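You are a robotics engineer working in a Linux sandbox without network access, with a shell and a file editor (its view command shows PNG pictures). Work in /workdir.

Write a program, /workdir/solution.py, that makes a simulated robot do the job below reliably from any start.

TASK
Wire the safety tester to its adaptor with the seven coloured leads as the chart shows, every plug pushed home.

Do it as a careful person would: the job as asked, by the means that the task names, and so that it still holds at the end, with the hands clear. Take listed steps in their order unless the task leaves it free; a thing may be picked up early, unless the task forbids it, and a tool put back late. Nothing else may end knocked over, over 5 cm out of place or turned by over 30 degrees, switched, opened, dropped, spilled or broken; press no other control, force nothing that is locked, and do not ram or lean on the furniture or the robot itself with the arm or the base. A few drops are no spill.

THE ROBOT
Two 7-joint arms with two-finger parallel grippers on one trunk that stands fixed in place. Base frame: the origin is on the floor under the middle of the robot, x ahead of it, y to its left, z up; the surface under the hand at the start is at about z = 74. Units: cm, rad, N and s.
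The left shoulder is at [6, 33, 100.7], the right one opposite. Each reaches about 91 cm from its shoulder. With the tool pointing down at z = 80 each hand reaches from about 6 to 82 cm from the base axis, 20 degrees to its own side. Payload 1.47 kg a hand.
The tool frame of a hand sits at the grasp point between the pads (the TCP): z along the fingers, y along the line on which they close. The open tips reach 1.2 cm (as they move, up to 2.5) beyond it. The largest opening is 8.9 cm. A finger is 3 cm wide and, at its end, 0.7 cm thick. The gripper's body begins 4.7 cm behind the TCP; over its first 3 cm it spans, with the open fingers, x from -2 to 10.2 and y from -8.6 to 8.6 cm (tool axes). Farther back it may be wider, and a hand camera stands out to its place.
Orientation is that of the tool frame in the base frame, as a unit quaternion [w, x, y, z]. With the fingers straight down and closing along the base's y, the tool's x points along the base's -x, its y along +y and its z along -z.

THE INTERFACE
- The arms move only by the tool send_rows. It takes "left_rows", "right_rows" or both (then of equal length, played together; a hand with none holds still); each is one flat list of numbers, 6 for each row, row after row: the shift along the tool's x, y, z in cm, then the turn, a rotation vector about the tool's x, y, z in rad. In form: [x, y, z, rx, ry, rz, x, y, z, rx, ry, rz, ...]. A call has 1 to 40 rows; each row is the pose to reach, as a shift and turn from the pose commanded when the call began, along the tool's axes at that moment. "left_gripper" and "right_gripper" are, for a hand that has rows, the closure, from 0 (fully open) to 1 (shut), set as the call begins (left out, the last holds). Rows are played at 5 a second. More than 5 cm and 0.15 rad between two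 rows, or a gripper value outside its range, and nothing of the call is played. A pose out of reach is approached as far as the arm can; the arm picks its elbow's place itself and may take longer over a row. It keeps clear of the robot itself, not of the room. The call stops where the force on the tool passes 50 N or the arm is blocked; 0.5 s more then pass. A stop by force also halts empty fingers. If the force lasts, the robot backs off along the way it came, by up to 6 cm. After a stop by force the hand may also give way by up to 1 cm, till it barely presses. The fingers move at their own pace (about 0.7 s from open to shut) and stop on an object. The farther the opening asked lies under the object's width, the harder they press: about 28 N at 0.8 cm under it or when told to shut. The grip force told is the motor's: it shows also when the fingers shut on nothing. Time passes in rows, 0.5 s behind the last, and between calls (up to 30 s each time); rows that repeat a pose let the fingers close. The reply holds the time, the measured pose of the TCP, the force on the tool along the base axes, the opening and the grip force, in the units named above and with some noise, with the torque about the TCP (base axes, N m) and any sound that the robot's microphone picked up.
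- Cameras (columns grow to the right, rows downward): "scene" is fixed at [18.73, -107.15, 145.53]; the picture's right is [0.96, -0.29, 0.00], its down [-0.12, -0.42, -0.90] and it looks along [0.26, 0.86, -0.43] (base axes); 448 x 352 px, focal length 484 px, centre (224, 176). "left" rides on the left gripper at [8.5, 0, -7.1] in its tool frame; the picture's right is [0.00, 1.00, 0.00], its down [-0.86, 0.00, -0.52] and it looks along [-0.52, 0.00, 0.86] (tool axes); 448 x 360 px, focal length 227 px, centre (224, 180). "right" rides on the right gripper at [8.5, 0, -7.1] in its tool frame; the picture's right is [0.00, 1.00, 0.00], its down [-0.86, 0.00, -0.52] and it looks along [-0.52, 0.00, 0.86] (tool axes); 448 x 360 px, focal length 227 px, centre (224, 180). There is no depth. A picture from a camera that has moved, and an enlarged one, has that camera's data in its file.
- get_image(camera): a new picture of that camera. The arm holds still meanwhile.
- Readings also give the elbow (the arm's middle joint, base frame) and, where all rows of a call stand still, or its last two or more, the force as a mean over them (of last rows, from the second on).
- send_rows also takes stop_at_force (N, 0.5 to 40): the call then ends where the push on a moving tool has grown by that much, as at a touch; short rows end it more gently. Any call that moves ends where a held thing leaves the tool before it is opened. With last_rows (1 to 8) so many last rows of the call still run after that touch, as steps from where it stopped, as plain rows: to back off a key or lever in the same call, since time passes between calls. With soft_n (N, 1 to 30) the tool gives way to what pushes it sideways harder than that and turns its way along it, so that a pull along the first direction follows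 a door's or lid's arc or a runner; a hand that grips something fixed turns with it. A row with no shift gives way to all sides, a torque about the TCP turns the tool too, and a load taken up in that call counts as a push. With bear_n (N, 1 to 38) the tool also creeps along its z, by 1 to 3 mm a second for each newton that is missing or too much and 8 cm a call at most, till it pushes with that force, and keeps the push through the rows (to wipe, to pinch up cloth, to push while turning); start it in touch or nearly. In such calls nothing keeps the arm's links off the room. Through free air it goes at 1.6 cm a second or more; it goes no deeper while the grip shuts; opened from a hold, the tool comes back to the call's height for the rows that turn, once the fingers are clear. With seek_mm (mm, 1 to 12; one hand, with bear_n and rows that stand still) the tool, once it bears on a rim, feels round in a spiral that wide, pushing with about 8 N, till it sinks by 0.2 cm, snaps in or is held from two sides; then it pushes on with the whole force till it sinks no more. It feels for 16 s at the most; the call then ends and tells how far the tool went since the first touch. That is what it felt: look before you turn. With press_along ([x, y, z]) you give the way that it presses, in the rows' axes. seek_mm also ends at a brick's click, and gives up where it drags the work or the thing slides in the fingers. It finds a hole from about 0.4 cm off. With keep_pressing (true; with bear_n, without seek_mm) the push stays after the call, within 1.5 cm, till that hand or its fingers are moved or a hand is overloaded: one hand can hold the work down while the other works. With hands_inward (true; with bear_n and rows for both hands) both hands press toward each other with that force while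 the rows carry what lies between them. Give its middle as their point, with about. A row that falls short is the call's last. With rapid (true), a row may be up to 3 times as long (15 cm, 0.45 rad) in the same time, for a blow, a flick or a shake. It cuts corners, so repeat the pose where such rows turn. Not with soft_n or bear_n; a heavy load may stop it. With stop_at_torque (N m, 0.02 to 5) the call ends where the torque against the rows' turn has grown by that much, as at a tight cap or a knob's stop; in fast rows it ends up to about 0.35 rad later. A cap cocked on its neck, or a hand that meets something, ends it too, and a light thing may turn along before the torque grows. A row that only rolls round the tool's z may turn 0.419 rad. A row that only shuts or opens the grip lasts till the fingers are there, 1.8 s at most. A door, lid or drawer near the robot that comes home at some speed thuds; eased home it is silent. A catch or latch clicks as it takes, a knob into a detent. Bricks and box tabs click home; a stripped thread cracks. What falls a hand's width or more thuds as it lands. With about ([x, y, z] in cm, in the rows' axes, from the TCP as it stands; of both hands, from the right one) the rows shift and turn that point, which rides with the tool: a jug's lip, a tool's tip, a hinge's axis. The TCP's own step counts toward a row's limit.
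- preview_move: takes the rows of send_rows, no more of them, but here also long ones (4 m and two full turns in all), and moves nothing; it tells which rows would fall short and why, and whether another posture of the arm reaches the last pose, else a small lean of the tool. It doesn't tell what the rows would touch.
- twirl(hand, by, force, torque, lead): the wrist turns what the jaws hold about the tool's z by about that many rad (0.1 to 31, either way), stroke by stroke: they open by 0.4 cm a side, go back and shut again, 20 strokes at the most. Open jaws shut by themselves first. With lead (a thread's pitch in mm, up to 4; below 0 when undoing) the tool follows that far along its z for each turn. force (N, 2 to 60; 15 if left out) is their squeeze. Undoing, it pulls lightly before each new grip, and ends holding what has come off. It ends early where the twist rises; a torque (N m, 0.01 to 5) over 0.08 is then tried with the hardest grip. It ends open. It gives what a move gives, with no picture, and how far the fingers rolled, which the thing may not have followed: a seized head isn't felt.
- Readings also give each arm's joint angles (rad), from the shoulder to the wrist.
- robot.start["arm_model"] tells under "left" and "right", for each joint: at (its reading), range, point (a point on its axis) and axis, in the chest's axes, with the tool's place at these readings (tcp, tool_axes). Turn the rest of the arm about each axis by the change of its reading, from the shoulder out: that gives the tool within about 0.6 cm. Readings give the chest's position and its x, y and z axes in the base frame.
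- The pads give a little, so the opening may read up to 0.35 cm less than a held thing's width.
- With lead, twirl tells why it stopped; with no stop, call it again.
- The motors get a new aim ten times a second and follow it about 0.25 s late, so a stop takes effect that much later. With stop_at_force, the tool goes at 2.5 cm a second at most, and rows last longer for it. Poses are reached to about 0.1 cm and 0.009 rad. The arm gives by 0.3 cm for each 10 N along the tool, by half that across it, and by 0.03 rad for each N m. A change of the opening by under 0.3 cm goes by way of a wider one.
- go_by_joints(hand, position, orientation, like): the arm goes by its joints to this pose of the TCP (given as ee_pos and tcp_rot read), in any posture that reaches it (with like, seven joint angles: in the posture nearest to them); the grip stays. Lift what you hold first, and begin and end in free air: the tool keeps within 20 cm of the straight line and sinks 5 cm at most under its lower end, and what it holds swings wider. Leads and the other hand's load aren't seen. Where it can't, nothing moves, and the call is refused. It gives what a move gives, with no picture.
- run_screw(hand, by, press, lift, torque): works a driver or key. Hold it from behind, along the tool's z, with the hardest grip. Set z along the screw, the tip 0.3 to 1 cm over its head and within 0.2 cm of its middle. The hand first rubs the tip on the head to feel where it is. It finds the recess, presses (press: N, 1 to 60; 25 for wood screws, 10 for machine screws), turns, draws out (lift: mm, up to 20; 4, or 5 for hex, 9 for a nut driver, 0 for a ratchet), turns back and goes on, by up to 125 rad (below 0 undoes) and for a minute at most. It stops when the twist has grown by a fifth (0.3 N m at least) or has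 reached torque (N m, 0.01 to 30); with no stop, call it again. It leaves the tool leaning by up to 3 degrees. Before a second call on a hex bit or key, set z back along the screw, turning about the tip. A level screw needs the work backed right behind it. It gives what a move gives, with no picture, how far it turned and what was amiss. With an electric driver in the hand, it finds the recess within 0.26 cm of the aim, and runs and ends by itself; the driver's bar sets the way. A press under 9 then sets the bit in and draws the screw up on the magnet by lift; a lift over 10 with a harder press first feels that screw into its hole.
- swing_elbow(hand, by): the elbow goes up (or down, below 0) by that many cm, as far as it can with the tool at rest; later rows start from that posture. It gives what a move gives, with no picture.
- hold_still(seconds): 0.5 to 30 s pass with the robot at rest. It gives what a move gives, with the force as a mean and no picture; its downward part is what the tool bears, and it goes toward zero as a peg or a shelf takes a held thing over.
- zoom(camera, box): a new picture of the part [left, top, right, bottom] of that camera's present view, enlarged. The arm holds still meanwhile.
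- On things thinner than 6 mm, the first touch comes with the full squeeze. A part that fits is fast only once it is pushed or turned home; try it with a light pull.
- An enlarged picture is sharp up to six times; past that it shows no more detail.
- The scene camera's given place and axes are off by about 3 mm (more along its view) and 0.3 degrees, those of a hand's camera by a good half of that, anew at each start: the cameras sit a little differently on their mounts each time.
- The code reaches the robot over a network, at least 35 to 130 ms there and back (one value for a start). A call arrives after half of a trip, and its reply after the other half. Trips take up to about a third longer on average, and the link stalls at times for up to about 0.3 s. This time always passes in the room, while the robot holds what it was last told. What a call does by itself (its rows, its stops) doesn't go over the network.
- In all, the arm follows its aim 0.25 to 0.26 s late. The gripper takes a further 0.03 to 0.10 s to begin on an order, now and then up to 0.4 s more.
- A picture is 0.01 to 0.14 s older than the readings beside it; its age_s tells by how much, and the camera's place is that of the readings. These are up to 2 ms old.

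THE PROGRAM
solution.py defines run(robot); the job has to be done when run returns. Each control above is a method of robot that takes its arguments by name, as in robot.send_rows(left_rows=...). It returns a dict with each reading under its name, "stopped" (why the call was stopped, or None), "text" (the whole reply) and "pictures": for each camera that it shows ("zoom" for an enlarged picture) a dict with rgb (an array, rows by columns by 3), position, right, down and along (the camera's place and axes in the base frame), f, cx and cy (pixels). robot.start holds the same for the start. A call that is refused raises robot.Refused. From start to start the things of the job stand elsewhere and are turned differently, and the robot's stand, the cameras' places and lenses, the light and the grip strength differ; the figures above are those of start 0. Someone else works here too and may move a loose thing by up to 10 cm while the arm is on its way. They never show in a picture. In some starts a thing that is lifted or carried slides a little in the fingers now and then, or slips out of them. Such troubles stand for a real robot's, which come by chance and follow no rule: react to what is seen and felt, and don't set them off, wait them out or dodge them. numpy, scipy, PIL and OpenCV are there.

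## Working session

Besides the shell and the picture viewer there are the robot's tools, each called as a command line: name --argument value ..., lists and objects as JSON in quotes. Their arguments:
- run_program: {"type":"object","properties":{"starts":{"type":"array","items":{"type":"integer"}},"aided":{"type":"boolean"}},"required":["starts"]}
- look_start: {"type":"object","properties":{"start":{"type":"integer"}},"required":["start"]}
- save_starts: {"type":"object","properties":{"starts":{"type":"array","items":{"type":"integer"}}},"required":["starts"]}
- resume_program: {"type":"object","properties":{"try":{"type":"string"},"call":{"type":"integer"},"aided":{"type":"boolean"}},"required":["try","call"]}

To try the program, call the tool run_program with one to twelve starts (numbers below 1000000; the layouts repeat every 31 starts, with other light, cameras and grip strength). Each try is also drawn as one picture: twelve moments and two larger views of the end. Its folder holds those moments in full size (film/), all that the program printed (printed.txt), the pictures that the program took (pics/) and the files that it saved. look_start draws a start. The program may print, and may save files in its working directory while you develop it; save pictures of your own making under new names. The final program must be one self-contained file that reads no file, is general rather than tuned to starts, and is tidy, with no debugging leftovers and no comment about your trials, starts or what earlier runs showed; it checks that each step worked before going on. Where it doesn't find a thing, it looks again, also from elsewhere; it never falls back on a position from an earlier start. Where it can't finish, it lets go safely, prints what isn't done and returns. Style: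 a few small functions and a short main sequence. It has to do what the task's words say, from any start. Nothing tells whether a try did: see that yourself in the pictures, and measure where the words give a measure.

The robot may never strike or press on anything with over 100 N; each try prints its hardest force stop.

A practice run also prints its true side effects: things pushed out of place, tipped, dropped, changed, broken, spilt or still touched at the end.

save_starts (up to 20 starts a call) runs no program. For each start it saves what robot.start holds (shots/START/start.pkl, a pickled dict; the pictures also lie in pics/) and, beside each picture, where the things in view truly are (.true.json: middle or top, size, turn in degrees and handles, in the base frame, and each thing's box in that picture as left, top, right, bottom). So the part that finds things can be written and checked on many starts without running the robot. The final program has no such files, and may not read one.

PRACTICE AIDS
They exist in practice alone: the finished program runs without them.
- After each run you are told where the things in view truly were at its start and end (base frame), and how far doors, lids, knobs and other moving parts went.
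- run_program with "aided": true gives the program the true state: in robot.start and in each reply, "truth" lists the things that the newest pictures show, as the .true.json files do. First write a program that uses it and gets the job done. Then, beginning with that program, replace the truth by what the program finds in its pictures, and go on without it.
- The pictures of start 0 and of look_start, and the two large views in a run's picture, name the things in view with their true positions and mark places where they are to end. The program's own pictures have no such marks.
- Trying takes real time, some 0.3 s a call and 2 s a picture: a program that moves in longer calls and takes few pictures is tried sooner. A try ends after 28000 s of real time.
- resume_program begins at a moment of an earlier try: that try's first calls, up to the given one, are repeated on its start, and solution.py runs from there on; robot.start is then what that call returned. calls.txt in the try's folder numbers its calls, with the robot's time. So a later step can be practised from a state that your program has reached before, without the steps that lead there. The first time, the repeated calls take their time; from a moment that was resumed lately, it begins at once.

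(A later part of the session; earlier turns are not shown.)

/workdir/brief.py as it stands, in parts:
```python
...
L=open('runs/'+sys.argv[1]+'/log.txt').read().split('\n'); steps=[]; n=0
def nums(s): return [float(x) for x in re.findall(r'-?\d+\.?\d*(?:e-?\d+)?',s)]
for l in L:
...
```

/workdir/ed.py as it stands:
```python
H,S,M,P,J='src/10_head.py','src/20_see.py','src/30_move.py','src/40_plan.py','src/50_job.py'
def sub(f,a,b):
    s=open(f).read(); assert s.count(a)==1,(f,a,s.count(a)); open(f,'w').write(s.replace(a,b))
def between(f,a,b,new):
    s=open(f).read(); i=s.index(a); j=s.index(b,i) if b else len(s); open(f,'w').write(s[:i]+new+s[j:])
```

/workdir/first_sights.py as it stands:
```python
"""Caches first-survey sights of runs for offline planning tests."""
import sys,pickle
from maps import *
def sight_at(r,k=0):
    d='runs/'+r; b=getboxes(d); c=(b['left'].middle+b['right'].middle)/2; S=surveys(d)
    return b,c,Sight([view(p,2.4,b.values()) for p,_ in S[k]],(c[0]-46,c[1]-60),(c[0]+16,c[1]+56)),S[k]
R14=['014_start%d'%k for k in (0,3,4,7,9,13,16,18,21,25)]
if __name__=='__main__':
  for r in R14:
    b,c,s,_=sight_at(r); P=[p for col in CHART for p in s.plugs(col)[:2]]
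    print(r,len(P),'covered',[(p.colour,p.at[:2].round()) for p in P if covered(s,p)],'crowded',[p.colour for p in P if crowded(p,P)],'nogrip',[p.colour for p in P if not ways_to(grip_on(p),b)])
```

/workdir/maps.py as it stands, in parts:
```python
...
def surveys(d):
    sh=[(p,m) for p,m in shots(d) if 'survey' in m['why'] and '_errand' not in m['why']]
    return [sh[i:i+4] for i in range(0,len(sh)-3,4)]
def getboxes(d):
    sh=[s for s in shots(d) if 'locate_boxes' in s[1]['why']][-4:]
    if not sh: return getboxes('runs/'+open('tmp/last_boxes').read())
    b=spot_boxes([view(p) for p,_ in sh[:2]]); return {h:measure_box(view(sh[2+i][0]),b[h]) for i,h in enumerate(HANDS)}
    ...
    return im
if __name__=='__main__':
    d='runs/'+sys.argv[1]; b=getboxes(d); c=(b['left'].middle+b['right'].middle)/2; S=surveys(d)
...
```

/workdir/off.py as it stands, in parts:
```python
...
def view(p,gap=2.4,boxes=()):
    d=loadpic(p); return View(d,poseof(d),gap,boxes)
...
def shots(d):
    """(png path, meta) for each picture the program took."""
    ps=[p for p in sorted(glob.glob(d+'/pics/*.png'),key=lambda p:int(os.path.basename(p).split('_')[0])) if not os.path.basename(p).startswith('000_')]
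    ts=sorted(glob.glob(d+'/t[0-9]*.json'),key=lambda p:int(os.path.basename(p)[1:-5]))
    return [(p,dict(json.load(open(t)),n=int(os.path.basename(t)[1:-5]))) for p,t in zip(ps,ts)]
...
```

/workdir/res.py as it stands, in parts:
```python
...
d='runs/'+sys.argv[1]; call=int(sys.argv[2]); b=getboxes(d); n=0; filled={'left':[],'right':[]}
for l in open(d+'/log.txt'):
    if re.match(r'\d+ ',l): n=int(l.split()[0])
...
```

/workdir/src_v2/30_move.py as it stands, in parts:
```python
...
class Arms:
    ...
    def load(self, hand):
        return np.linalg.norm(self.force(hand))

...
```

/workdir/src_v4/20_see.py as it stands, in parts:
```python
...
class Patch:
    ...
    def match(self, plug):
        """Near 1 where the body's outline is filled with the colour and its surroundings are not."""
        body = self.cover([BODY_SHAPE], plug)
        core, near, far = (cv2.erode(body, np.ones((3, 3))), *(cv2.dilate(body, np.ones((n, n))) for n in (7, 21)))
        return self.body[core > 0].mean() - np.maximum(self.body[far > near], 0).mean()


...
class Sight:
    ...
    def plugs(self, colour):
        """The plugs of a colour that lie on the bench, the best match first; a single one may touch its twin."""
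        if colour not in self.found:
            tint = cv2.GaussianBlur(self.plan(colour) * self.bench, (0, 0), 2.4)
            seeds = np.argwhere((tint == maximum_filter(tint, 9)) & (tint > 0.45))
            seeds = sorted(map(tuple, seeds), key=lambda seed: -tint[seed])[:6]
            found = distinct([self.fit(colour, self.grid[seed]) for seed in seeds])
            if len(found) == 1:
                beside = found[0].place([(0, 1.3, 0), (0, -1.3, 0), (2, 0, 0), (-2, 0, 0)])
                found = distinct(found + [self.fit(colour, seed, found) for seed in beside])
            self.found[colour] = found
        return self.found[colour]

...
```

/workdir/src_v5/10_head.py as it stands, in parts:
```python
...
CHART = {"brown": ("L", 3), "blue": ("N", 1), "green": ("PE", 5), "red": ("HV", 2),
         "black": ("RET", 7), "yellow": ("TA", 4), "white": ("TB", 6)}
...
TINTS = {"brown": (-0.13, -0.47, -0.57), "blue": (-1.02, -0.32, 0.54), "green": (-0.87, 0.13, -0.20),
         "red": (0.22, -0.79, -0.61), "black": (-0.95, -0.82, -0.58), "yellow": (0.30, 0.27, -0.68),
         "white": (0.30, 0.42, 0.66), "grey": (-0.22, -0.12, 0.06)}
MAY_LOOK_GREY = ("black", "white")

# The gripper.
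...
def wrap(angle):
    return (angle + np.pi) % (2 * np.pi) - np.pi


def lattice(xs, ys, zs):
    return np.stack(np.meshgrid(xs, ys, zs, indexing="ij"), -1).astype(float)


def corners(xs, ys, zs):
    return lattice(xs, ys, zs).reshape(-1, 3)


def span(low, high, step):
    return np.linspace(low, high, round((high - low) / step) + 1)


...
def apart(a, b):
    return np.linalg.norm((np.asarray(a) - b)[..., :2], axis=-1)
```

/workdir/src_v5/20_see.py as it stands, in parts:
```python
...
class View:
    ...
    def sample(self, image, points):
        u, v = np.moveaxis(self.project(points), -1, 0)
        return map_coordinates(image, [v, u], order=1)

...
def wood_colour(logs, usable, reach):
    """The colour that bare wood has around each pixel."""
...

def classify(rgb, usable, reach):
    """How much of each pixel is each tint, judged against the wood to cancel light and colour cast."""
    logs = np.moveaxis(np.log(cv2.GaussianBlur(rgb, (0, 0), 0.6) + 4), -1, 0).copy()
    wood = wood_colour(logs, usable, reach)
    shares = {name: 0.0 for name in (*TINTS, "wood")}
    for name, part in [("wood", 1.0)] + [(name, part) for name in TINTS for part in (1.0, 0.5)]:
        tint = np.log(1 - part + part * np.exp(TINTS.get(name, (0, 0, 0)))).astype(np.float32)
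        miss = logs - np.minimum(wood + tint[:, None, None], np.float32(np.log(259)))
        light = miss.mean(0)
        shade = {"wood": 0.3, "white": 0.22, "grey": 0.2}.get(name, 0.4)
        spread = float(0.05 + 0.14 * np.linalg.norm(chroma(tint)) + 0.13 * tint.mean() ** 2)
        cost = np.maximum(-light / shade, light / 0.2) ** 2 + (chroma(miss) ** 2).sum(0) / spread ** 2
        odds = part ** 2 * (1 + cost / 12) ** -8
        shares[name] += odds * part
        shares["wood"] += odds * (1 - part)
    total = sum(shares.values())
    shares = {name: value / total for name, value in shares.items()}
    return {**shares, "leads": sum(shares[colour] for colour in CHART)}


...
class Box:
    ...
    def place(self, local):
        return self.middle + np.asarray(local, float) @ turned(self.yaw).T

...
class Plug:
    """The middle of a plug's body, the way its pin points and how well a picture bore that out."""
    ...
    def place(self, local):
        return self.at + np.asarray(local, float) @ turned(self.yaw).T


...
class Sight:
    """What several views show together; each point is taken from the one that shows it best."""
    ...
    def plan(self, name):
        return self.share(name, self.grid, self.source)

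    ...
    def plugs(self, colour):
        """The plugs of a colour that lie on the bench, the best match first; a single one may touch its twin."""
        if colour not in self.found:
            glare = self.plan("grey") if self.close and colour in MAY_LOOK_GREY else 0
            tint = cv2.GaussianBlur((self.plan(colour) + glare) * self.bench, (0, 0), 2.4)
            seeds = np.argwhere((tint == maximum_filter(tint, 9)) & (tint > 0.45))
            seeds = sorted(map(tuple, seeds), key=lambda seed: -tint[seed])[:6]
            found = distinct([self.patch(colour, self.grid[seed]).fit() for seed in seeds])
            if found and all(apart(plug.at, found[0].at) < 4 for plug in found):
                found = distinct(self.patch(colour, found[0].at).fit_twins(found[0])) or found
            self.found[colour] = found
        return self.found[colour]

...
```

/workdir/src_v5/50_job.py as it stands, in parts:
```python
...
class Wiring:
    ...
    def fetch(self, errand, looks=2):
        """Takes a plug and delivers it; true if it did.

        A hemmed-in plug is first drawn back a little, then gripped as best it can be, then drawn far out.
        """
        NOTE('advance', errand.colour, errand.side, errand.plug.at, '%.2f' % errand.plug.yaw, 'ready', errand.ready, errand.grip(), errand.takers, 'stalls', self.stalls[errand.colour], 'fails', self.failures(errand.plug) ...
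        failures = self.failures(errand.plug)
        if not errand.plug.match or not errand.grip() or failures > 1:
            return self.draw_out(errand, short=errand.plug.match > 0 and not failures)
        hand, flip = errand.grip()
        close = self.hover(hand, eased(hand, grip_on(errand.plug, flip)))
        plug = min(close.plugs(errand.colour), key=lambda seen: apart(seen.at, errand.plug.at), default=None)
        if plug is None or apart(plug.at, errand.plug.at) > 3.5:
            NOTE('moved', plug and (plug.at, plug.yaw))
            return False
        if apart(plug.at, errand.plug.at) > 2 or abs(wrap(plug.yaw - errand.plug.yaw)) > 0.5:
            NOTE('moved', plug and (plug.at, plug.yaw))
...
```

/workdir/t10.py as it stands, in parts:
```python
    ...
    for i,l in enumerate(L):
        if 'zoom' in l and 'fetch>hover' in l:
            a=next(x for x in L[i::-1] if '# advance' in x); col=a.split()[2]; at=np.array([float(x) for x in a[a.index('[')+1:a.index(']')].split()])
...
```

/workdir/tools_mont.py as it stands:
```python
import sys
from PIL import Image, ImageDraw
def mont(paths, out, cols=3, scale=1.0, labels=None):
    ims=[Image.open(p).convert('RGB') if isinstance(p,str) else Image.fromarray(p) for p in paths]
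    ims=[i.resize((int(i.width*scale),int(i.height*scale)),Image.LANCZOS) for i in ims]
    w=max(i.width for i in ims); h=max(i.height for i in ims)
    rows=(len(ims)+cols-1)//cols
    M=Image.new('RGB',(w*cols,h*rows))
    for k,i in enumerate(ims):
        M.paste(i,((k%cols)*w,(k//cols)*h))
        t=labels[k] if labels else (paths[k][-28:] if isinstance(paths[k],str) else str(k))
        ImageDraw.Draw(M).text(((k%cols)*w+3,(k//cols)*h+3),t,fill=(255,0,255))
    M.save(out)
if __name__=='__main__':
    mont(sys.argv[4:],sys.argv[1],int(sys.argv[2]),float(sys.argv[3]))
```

View /workdir/tmp/b.png

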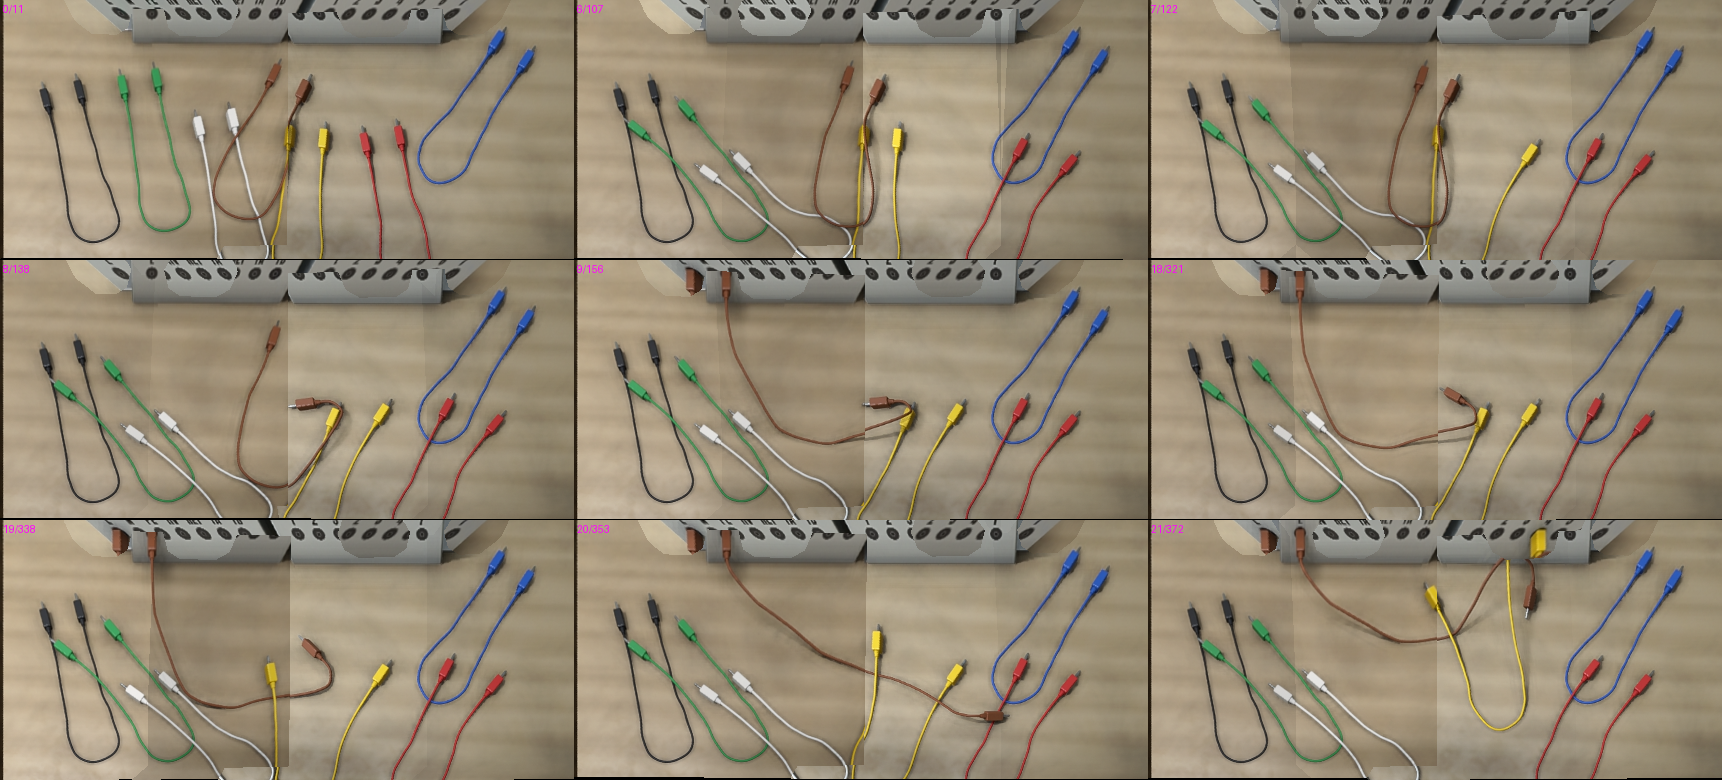

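View /workdir/tmp/a.png

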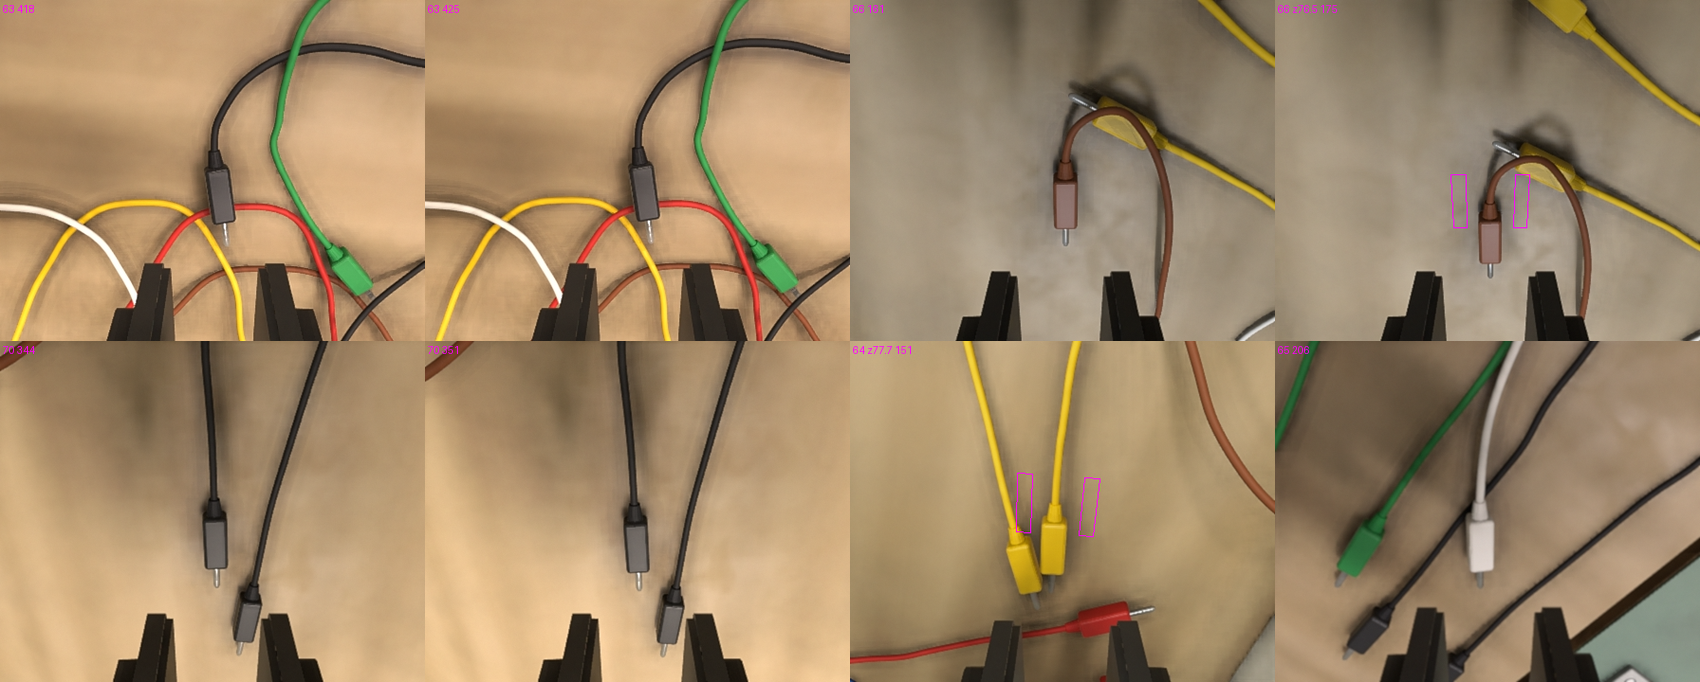

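```bash
cd /workdir && cat off.py | head -40; cat > closeset.py <<'E'
"""all hover pictures taken for a grip, with the plug that the survey expected"""
import re,glob,pickle
from off import *
def closes(batches):
    out=[]
    for d in sorted(sum([glob.glob('runs/%s_*'%b) for b in batches],[])):
        sh={m['n']:(p,m) for p,m in shots(d)}; cur=None; seen=set()
        for l in open(d+'/log.txt'):
            w=l.split()
            if w[1]=='advance':
                v=[float(x) for x in re.findall(r'-?\d+\.?\d*',l[l.index('['):])]; cur=(w[2],v[:3],v[3])
            if w[1]=='zoom' and 'fetch>hover' in l and 'draw_out' not in l and int(w[0]) in sh:
                key=(cur[0],round(cur[1][0]),round(cur[1][1]))
                if key not in seen: out.append((d,int(w[0]),sh[int(w[0])][0],*cur))
                seen.add(key)
    return out
if __name__=='__main__':
    C=closes(['015','022','025']); print(len(C)); pickle.dump(C,open('tmp/closes.pkl','wb'))
E
python3 closeset.py; nproc
cat > t13.py <<'E'
import pickle,sys
from off import *
from multiprocessing import Pool
C=pickle.load(open('tmp/closes.pkl','rb'))
def one(c):
    d,n,p,col,at,yaw=c; v=view(p); at=np.array(at); s=Sight([v],at[:2]-12,at[:2]+12,close=True)
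    q=min(s.plugs(col),key=lambda q:apart(q.at,at),default=None)
    logs=np.moveaxis(np.log(cv2.GaussianBlur(v.rgb,(0,0),.6)+4),-1,0).copy(); wood=wood_colour(logs,v.open>0,v.focal/20)
    ref=q if q is not None and apart(q.at,at)<2 else Plug(col,at,yaw)
    pts=ref.place(corners(span(-.7,.7,.2),(-.15,0,.15),.55))
    t=[np.median(v.sample(logs[k]-wood[k],pts)) for k in range(3)]
    return (q.match,apart(q.at,at),abs(wrap(q.yaw-yaw)),*t) if q is not None else (0,9,9,*t)
if __name__=='__main__':
    with Pool() as P: R=np.array(P.map(one,C,8))
    np.save('tmp/r13.npy',R)
    for col in CHART:
        m=np.array([c[3]==col for c in C]); r=R[m]
        print(col,m.sum(),'match pct',np.percentile(r[:,0],[1,5,25,50]).round(2),'missed',(r[:,1]>2).sum(),'turned',((r[:,1]<=2)&(r[:,2]>.5)).sum())
    for c,r in zip(C,R):
        if r[0]<.6 or r[1]>2 or r[2]>.5: print(c[0][5:],c[1],c[3],r.round(2))
E
time OMP_NUM_THREADS=1 python3 t13.py
```

```text
import json, glob, numpy as np, cv2, time, os
from PIL import Image
from scipy.spatial.transform import Rotation
G={'NOTE':lambda *a: print('  #',*a)}
for f in sorted(glob.glob('/workdir/src/[0-9]*.py')): exec(compile(open(f).read(),f,'exec'),G)
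globals().update({k:v for k,v in G.items() if not k.startswith('__')})
np.set_printoptions(precision=2,suppress=True,linewidth=200)
def loadpic(p):
    d=json.load(open(p.replace('.png','.json'))); d['rgb']=np.array(Image.open(p).convert('RGB')); return d
def poseof(d):
    r,dn,a=[np.array(d[k]) for k in ('right','down','along')]
    x=-0.8557*dn-0.5175*a; z=-0.5175*dn+0.8557*a
    p=np.array(d['position'])-8.5*x+7.1*z
    return np.array([*p,np.arctan2(-r[0],r[1]),np.arcsin(-x[2])])
def view(p,gap=2.4,boxes=()):
    d=loadpic(p); return View(d,poseof(d),gap,boxes)
PAL={'brown':(150,70,30),'blue':(0,0,255),'green':(0,200,0),'red':(255,0,0),'black':(0,0,0),'yellow':(255,255,0),'white':(255,255,255),'grey':(0,200,200),'wood':(130,120,110)}
def labels(v):
    im=sum(v.shares[n][...,None]*np.array(c) for n,c in PAL.items())
    im[v.open==0]=im[v.open==0]*.4+np.array([80,0,80]); return im.clip(0,255).astype(np.uint8)
def draw(v,im,p,s=1,col=(255,0,255),pitch=0):
    for part in (BODY_SHAPE,*TAIL_SHAPE,PIN_SHAPE):
        uv=(v.project(p.at+part@turned(p.yaw,pitch).T)+.5)*s-.5
        cv2.polylines(im,[cv2.convexHull((uv*16).astype(np.int32))],True,col,1,cv2.LINE_AA,4)
    uv=v.project(p.at)*s; cv2.putText(im,'%s%.2f'%(p.colour[:3],p.match),(int(uv[0])+6,int(uv[1])),0,.33,(255,0,255))
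def shots(d):
    """(png path, meta) for each picture the program took."""
    ps=[p for p in sorted(glob.glob(d+'/pics/*.png'),key=lambda p:int(os.path.basename(p).split('_')[0])) if not os.path.basename(p).startswith('000_')]
    ts=sorted(glob.glob(d+'/t[0-9]*.json'),key=lambda p:int(os.path.basename(p)[1:-5]))
    return [(p,dict(json.load(open(t)),n=int(os.path.basename(t)[1:-5]))) for p,t in zip(ps,ts)]
def trueplugs(metas):
    T={}
    for m in metas:
        for e in m['truth'] or []:
            if 'test plug' in e['name']:
                y=np.deg2rad(e['yaw']+90); T[(e['name'],round(e['centre'][0]),round(e['centre'][1]))]=Plug(e['name'].split()[0],np.array(e['centre'])-.38*heading(y),y)
    return list(T.values())
936
2
brown 69 match pct [0.53 0.81 0.84 0.85] missed 1 turned 0
blue 113 match pct [0.45 0.58 0.92 0.94] missed 0 turned 0
green 183 match pct [0.57 0.72 0.93 0.95] missed 0 turned 0
red 108 match pct [0.61 0.74 0.93 0.95] missed 0 turned 2
black 138 match pct [0.   0.39 0.85 0.89] missed 4 turned 2
yellow 149 match pct [0.82 0.87 0.95 0.95] missed 0 turned 0
white 176 match pct [0.66 0.76 0.84 0.88] missed 2 turned 0
015_start12 280 black [ 0.53  0.15  0.04 -0.6  -0.49 -0.29]
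015_start14 523 black [ 0.57  0.11  0.04 -0.56 -0.46 -0.26]
015_start14 540 black [ 0.    9.    9.   -0.34 -0.24 -0.07]
015_start14 588 black [ 0.52  0.13  0.02 -0.54 -0.43 -0.24]
015_start14 604 black [ 0.56  0.22  0.   -0.56 -0.45 -0.28]
015_start14 619 black [ 0.38  0.18  0.02 -0.42 -0.31 -0.1 ]
015_start5 401 blue [ 0.54  0.55  0.   -0.45 -0.1   0.48]
015_start8 369 black [ 0.39  0.21  0.02 -0.48 -0.37 -0.18]
022_start14 297 green [ 0.47  0.13  0.02 -0.4   0.12 -0.03]
022_start14 385 black [ 0.36  0.21  0.02 -0.48 -0.37 -0.18]
022_start18 471 red [ 0.74  0.45  2.87  0.32 -0.74 -0.65]
022_start22 50 white [0.86 5.43 0.02 0.52 0.64 0.87]
022_start22 460 blue [ 0.45  0.21  0.02 -0.42 -0.1   0.47]
022_start23 114 white [0.46 8.11 1.29 0.57 0.71 0.93]
022_start23 238 green [ 0.59  0.37  0.02 -0.42  0.15 -0.02]
022_start30 254 red [ 0.61  0.74  2.33  0.23 -0.91 -0.82]
022_start30 286 red [ 0.54  0.98  0.14  0.15 -0.98 -0.84]
022_start30 499 blue [ 0.51  0.14  0.   -0.45 -0.11  0.48]
025_start63 418 black [ 0.    9.    9.   -0.48 -0.55 -0.3 ]
025_start63 425 black [ 0.    9.    9.   -0.61 -0.62 -0.48]
025_start63 616 black [ 0.75  0.15  3.09 -1.1  -0.96 -0.7 ]
025_start63 729 green [ 0.46  0.08  0.04 -0.34  0.16  0.1 ]
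025_start63 864 black [ 0.72  0.47  3.1  -0.99 -0.87 -0.64]
025_start63 1069 black [ 0.53  1.31  0.43 -0.77 -0.7  -0.57]
025_start63 1975 black [ 0.42  0.53  0.14 -0.51 -0.41 -0.23]
025_start66 161 brown [ 0.    9.    9.   -0.02 -0.13 -0.05]
025_start67 428 blue [ 0.48  0.34  0.02 -0.43 -0.1   0.49]
025_start69 399 blue [ 0.47  0.35  0.02 -0.41 -0.09  0.49]
025_start70 344 black [ 0.    9.    9.   -0.41 -0.3  -0.12]
025_start70 372 black [ 0.57  0.2   0.   -0.57 -0.46 -0.26]
025_start70 389 black [ 0.39  0.13  0.03 -0.48 -0.36 -0.17]
025_start71 457 blue [ 0.42  0.54  0.   -0.41 -0.1   0.47]
real	2m8.070s
user	4m5.495s
sys	0m5.694s
```

```bash
cd /workdir && python3 - <<'E'
from ed import *
sub(S,'''            glare = self.plan("grey") if self.close and colour in MAY_LOOK_GREY else 0
            tint = cv2.GaussianBlur((self.plan(colour) + glare) * self.bench, (0, 0), 2.4)
''','''            tint = cv2.GaussianBlur(self.plan(colour) * self.bench, (0, 0), 2.4)
''')
between(S,'def classify(','        miss = logs -','''def appearances():
    """How things may look, as (name, tint, part of the pixel, likelihood): plain, half on wood, or glossy."""
    yield "wood", np.zeros(3), 1.0, 1.0
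    for name, tint in TINTS.items():
        yield name, np.array(tint), 1.0, 1.0
        yield name, np.log((1 + np.exp(tint)) / 2), 0.5, 0.25
        if name in MAY_GLEAM:
            yield name, np.logaddexp(2.2 * np.array(tint), 2.2 * np.array(TINTS["white"]) + np.log(0.11)) / 2.2, 1.0, 0.4


def classify(rgb, usable, reach):
    """How much of each pixel is each tint, judged against the wood to cancel light and colour cast."""
    logs = np.moveaxis(np.log(cv2.GaussianBlur(rgb, (0, 0), 0.6) + 4), -1, 0).copy()
    wood = wood_colour(logs, usable, reach)
    shares = {name: 0.0 for name in (*TINTS, "wood")}
    for name, tint, part, likelihood in appearances():
        tint = tint.astype(np.float32)
''')
sub(S,"odds = part ** 2 * (1 + cost / 12) ** -8","odds = likelihood * (1 + cost / 12) ** -8")
sub(H,'MAY_LOOK_GREY = ("black", "white")\n','MAY_LOOK_GREY, MAY_GLEAM = ("black", "white"), ("brown", "blue", "green", "black")\n')
E
time OMP_NUM_THREADS=1 python3 t13.py
```

```text
brown 69 match pct [0.74 0.82 0.84 0.85] missed 0 turned 0
blue 113 match pct [0.73 0.81 0.93 0.95] missed 0 turned 0
green 183 match pct [0.74 0.87 0.94 0.95] missed 0 turned 0
red 108 match pct [0.62 0.74 0.93 0.95] missed 0 turned 2
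black 138 match pct [0.51 0.61 0.85 0.91] missed 0 turned 2
yellow 149 match pct [0.82 0.87 0.95 0.95] missed 0 turned 0
white 176 match pct [0.67 0.76 0.83 0.88] missed 0 turned 0
015_start14 540 black [ 0.37  0.75  0.02 -0.35 -0.25 -0.08]
015_start14 619 black [ 0.6   0.16  0.02 -0.42 -0.31 -0.1 ]
022_start14 385 black [ 0.59  0.16  0.02 -0.48 -0.37 -0.17]
022_start18 471 red [ 0.74  0.45  2.87  0.32 -0.74 -0.65]
022_start30 254 red [ 0.63  0.75  2.35  0.21 -0.92 -0.82]
022_start30 286 red [ 0.55  0.98  0.14  0.15 -0.98 -0.84]
025_start63 418 black [ 0.56  0.39  0.11 -0.42 -0.28 -0.03]
025_start63 425 black [ 0.55  0.5   0.11 -0.42 -0.3  -0.04]
025_start63 616 black [ 0.79  0.16  3.13 -1.08 -0.94 -0.7 ]
025_start63 729 green [ 0.49  0.08  0.04 -0.34  0.16  0.1 ]
025_start63 864 black [ 0.74  0.45  3.1  -0.98 -0.87 -0.63]
025_start63 1069 black [ 0.54  1.31  0.43 -0.77 -0.7  -0.57]
025_start70 344 black [ 0.49  0.11  0.04 -0.39 -0.28 -0.1 ]
real	2m35.009s
user	4m49.231s
sys	0m11.404s
```

```bash
cd /workdir && sed -i 's/np.log(0.11)/np.log(0.14)/' src/20_see.py && cat > firsts.py <<'E'
from first_sights import *
def firsts():
    R={}
    for d in sorted(sum([glob.glob('runs/%s_*'%b) for b in ('014','015','022','025')],[])): R.setdefault(int(d.split('start')[1])%31,[]).append(d[5:])
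    return dict(sorted(R.items()))
def wide(ss,c,cell=.2,W=46,z=74.4):
    vs=[view(p) for p,_ in ss]; g=lattice(np.arange(c[0]+4,c[0]-42,-cell),np.arange(c[1]+W,c[1]-W,-cell),z)[:,:,0]
    best=Sight(vs,(0,0),(1,1)).best(g); im=np.zeros(g.shape,np.uint8)
    for i,v in enumerate(vs):
        for k in range(3): im[best==i,k]=v.sample(v.rgb[...,k],g[best==i])
    return im
if __name__=='__main__':
    ims=[];lab=[]
    for k,rs in firsts().items():
        d='runs/'+rs[-1]; b=getboxes(d); c=(b['left'].middle+b['right'].middle)/2
        ims.append(wide(surveys(d)[0],c)); o=[l for l in open(d+'/log.txt') if '# order' in l]
        lab.append('%d %s'%(k,' '.join(x[:3] for x in re.findall(r"'(\w+)'",o[0].split(']')[0])) if o else ''))
    mont(ims[:16],'tmp/a.png',4,1,lab[:16]); mont(ims[16:],'tmp/b.png',4,1,lab[16:]); print(list(firsts()))
E
python3 firsts.py
```

```text
[0, 1, 2, 3, 4, 5, 6, 7, 8, 9, 10, 11, 12, 13, 14, 16, 17, 18, 19, 20, 21, 22, 23, 24, 25, 26, 27, 29, 30]
```

View /workdir/tmp/a.png

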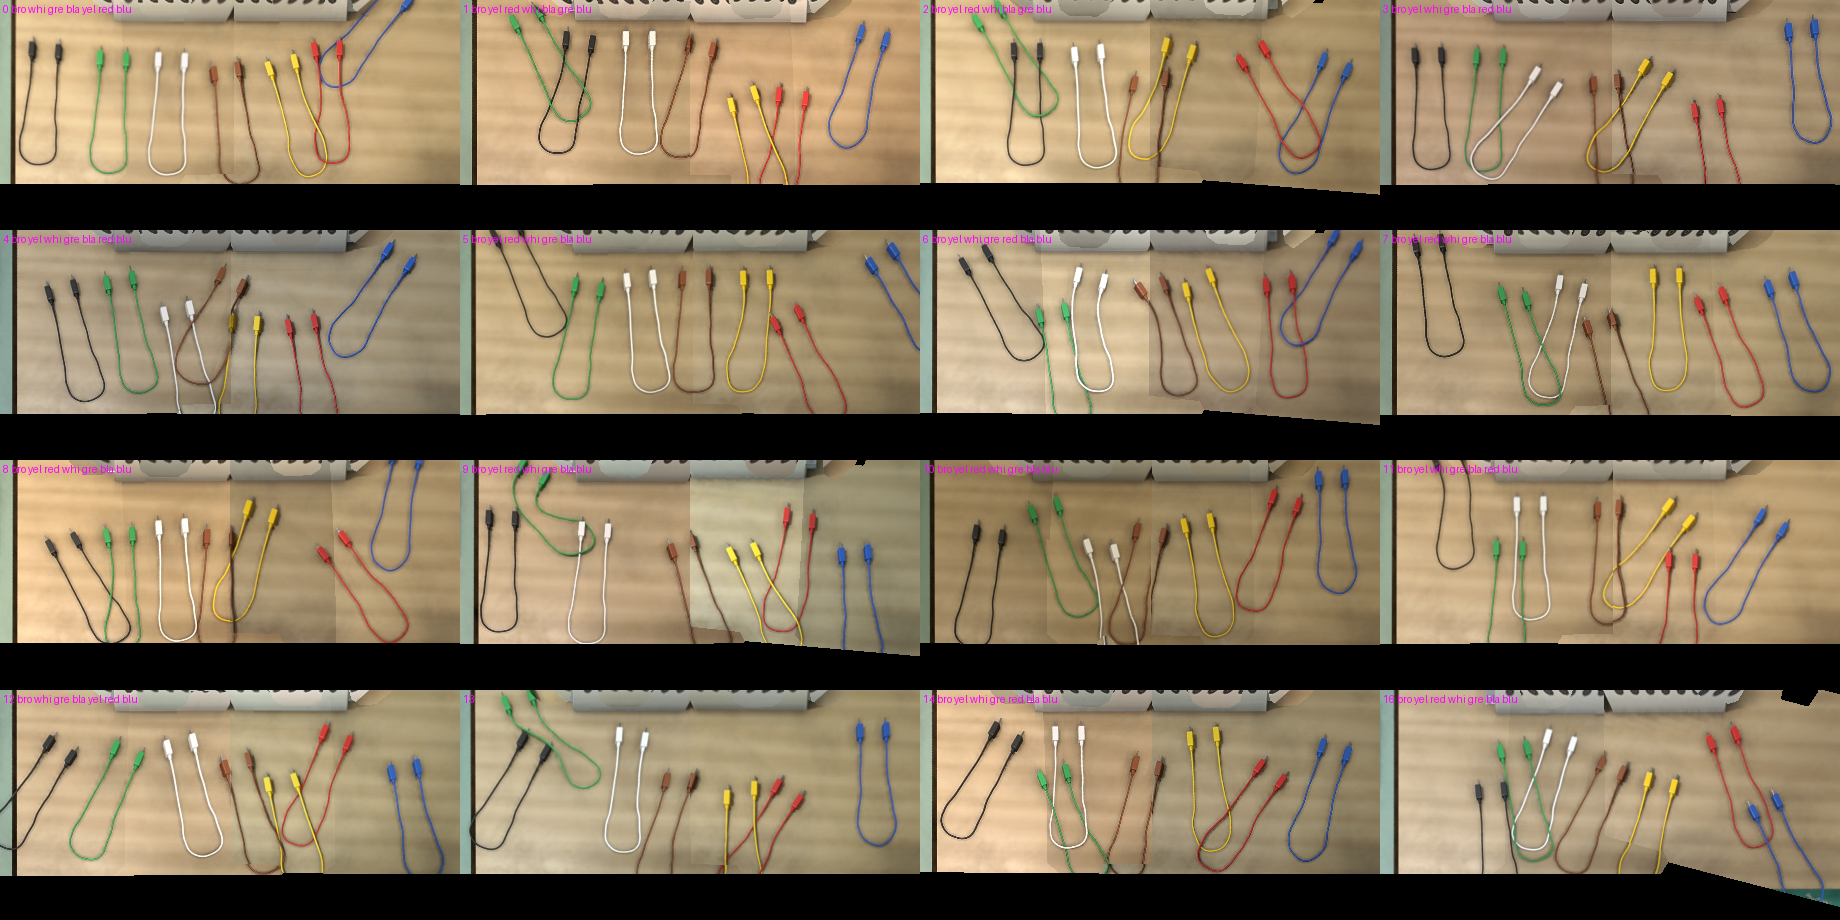

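View /workdir/tmp/b.png

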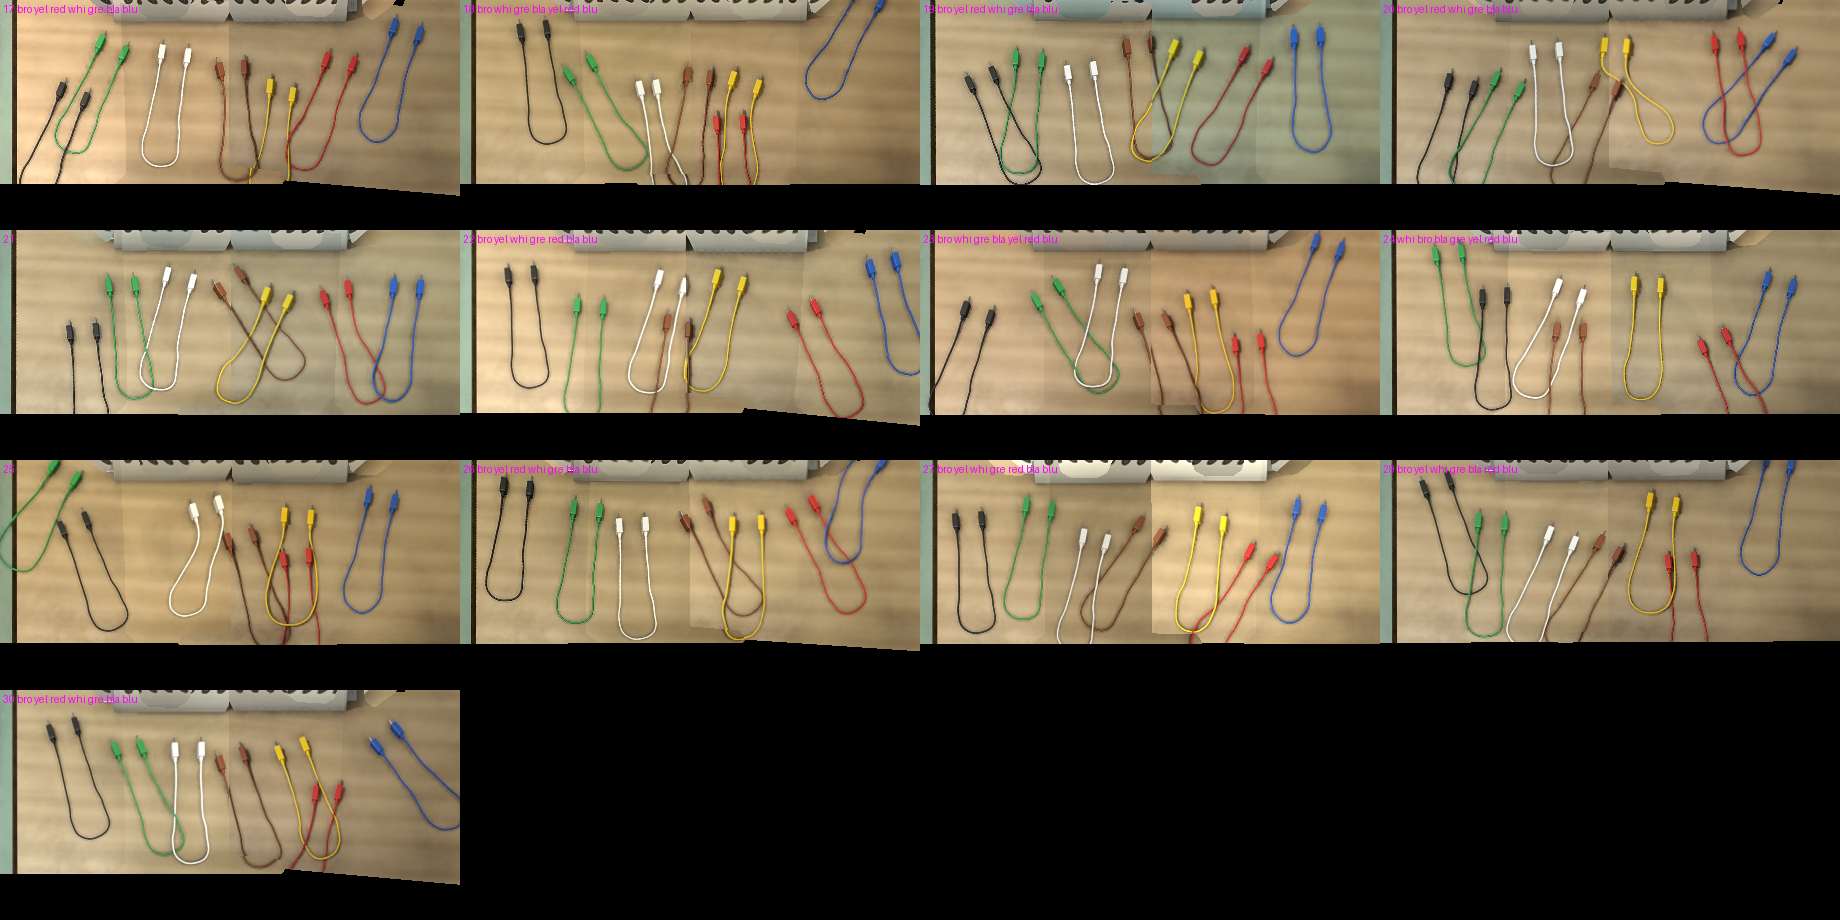

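```bash
cd /workdir && cat > seeks.py <<'E'
import re,glob,sys,numpy as np
np.set_printoptions(precision=2,suppress=True,linewidth=200)
def nums(s): return [float(x) for x in re.findall(r'-?\d+\.?\d*(?:e-?\d+)?',s)]
for d in sorted(sum([glob.glob('runs/%s_*'%b) for b in sys.argv[1:]],[])):
    L=open(d+'/log.txt').read().split('\n'); ok={'left':[],'right':[]}; bad=[]; t0=0
    for i,l in enumerate(L):
        w=l.split()
        if len(w)<2: continue
        if w[1]=='advance': side=w[3]; col=w[2]; yaw=nums(l[l.index(']'):])[0]
        if w[1]=='close_on': gap=float(w[3])
        if 'seek_mm' in l:
            dt=float(w[1][1:])-t0; hand=l.split('} ')[1][0]; m=re.search(r'first touch: (\[[^\]]*\])',l); went=nums(m[1]) if m else None; off=nums(L[i+1])[:3]
            if 'True' in L[i+1]: ok[side].append(off+[dt])
            else: bad.append('   %s %s %s hand %s gap %.2f went %s off %s dt %.0f F%s'%(w[0],col,side,hand,gap,went,off,dt,re.search(r'F(\[[^\]]*\])',l)[1]))
        if re.match(r'\d+ t',l): t0=float(w[1][1:])
    print(d[5:],{s:(len(v),np.mean(v,0)) for s,v in ok.items() if v}); print('\n'.join(bad)) if bad else 0
E
python3 seeks.py 025 | sed 's/array//g'; python3 brief.py 025_start66 | cut -c1-120 | sed -n '40,56p'; python3 maps.py 025_start66 25,45,99
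```

```text
025_start62 {'left': (7, ([ 0.22, -0.04,  0.04,  5.7 ])), 'right': (7, ([0.02, 0.01, 0.1 , 4.76]))}
025_start63 {'left': (5, ([ 0.27, -0.  ,  0.14,  4.92])), 'right': (7, ([-0.1 , -0.01,  0.06,  6.57]))}
   382 black left hand l gap 1.24 went [0.64, 0.34, 0.79] off [-0.5, 0.18, 0.88] dt 18 F[-14.6, 3.0, -0.8]
   405 black left hand l gap 1.20 went [0.45, -0.08, 0.13] off [-0.03, -0.02, 0.16] dt 13 F[-0.9, 0.8, -0.5]
   602 green right hand r gap 1.21 went [0.53, -0.03, 0.54] off [-0.78, -0.01, 0.63] dt 6 F[-0.1, -0.2, -0.1]
   648 green left hand l gap 1.19 went [0.62, -0.02, 0.15] off [-0.17, 0.01, 0.31] dt 4 F[-1.6, 0.9, -0.5]
   796 green left hand l gap 1.19 went [0.45, -0.08, -0.03] off [-0.22, -0.07, 0.1] dt 12 F[0.2, 1.1, -0.6]
025_start64 {'left': (6, ([ 0.25, -0.05,  0.13,  5.4 ])), 'right': (5, ([0.42, 0.01, 0.1 , 5.24]))}
   193 yellow left hand r gap 1.18 went [0.59, -0.04, 0.11] off [-0.02, -0.01, 0.34] dt 4 F[-1.8, -0.6, -0.2]
   219 yellow left hand r gap 1.19 went [0.54, -0.14, -0.07] off [0.19, -0.18, -0.11] dt 18 F[-6.1, 4.6, 2.6]
   351 white left hand r gap 1.27 went [0.5, 0.06, 0.11] off [0.25, 0.09, -0.04] dt 4 F[-1.9, -0.3, -0.4]
   443 black right hand r gap 1.68 went [1.25, -0.13, 0.03] off [0.45, -0.1, -0.01] dt 5 F[-2.1, -0.5, -0.2]
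   478 green right hand r gap 1.22 went [0.38, -0.28, 0.06] off [-0.1, -0.25, 0.26] dt 18 F[-9.1, 9.3, 4.2]
025_start65 {'left': (5, ([ 0.1 , -0.01,  0.15,  6.06])), 'right': (6, ([-0.1 ,  0.03,  0.11,  4.33]))}
   174 yellow left hand l gap 1.20 went [0.94, 0.11, -0.25] off [-0.1, 0.06, -0.28] dt 8 F[0.0, -0.4, 0.6]
   297 white left hand l gap 1.21 went [0.56, -0.11, -0.5] off [-0.28, -0.1, -0.41] dt 18 F[-5.8, -0.2, 4.9]
025_start66 {'left': (6, ([-0.11,  0.01,  0.04,  5.48])), 'right': (5, ([-0.12, -0.02,  0.1 ,  5.9 ]))}
   401 yellow left hand l gap 1.22 went [0.37, -0.13, 0.06] off [-0.56, -0.07, 0.21] dt 18 F[-14.1, 11.1, 6.2]
   453 white right hand r gap 1.18 went [0.77, 0.0, 0.47] off [-0.33, 0.02, 0.49] dt 7 F[-0.4, 0.7, -0.4]
   479 white right hand r gap 1.16 went [0.71, 0.02, 0.27] off [-0.6, 0.06, 0.28] dt 5 F[0.2, -0.9, 1.0]
   504 white right hand r gap 1.24 went [0.47, -0.18, -0.08] off [-0.39, -0.21, -0.0] dt 18 F[-5.2, 1.3, 1.6]
025_start67 {'left': (7, ([-0.12, -0.1 ,  0.16,  4.96])), 'right': (6, ([0.29, 0.02, 0.15, 5.02]))}
   183 yellow right hand r gap 1.20 went [0.84, 0.02, 0.13] off [-0.14, -0.01, 0.21] dt 3 F[-1.6, 0.4, -0.3]
025_start68 {'left': (7, ([0.15, 0.  , 0.09, 5.13])), 'right': (7, ([-0.11, -0.01,  0.12,  4.7 ]))}
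025_start69 {'left': (7, ([-0.16, -0.03,  0.06,  4.86])), 'right': (7, ([0.14, 0.03, 0.11, 5.19]))}
025_start70 {'left': (6, ([-0.1 , -0.03,  0.06,  5.77])), 'right': (6, ([ 0.1 , -0.04,  0.11,  5.87]))}
   314 green left hand l gap 1.21 went [0.48, -0.15, 0.09] off [-0.5, -0.23, 0.15] dt 18 F[-9.1, 0.8, 2.6]
   417 black right hand r gap 1.18 went [0.53, -0.17, -0.04] off [-0.1, -0.17, 0.08] dt 18 F[-7.8, 0.7, -0.2]
025_start71 {'left': (7, ([0.15, 0.06, 0.1 , 5.29])), 'right': (6, ([ 0.33, -0.01,  0.15,  5.23]))}
   264 green right hand r gap 1.21 went [0.74, -0.21, 0.35] off [0.12, -0.11, 0.3] dt 7 F[-0.9, 0.7, 0.6]
   357 green right hand r gap 1.24 went [0.37, -0.14, 0.06] off [0.09, -0.23, 0.17] dt 19 F[-10.5, 8.9, 6.5]
025_start72 {'left': (7, ([-0.04, -0.04,  0.1 ,  4.77])), 'right': (7, ([-0.03,  0.08,  0.12,  4.83]))}
025_start73 {'left': (7, ([0.33, 0.03, 0.09, 6.23])), 'right': (6, ([ 0.17, -0.01,  0.15,  5.63]))}
   399 black right hand r gap 1.19 went [0.41, -0.15, 0.02] off [-0.0, -0.16, 0.15] dt 19 F[-5.0, 0.0, -0.6]
39/667 blu>L (70,-36 -0.6) nr r lay(43,-7 0.4)
40/683 blu>R (64,-38 -0.9) r HOME
41/702 blu>L (44,-5 0.9) l HOME
42/719 bro>R (65,-19 -3.0) nohand draw[0] none
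43/729 bro>R (64,-19 -3.1) nohand T draw[0] none
44/734 bro>R (64,-19 -3.1) nohand T draw[0] none
45/739 FAR bro>R (64,-20 -0.9) nohand T draw[8] notow e0.0
46/758 FAR bro>R (64,-20 -0.7) nohand T draw[8] notow e0.0
47/777 FAR bro>R (64,-20 -0.8) nohand T draw[8] notow e0.0
48/796 FAR bro>R (64,-20 -0.8) nohand T draw[8] notow e0.0
49/815 FAR bro>R (64,-20 -0.8) nohand T draw[8] notow e0.0
50/834 FAR bro>R (64,-20 -0.8) nohand T draw[8] notow e0.0
51/853 bro>R (65,-19 -3.0) nohand T draw[0] none
52/863 bro>R (65,-19 -3.0) nohand T draw[0] none
53/873 bro>R (65,-19 -3.0) nohand T draw[0] none
54/883 FAR bro>R (64,-20 -0.8) nohand T draw[8] notow e0.0
55/902 FAR bro>R (64,-20 -0.8) nohand T draw[8] notow e0.0
100
```

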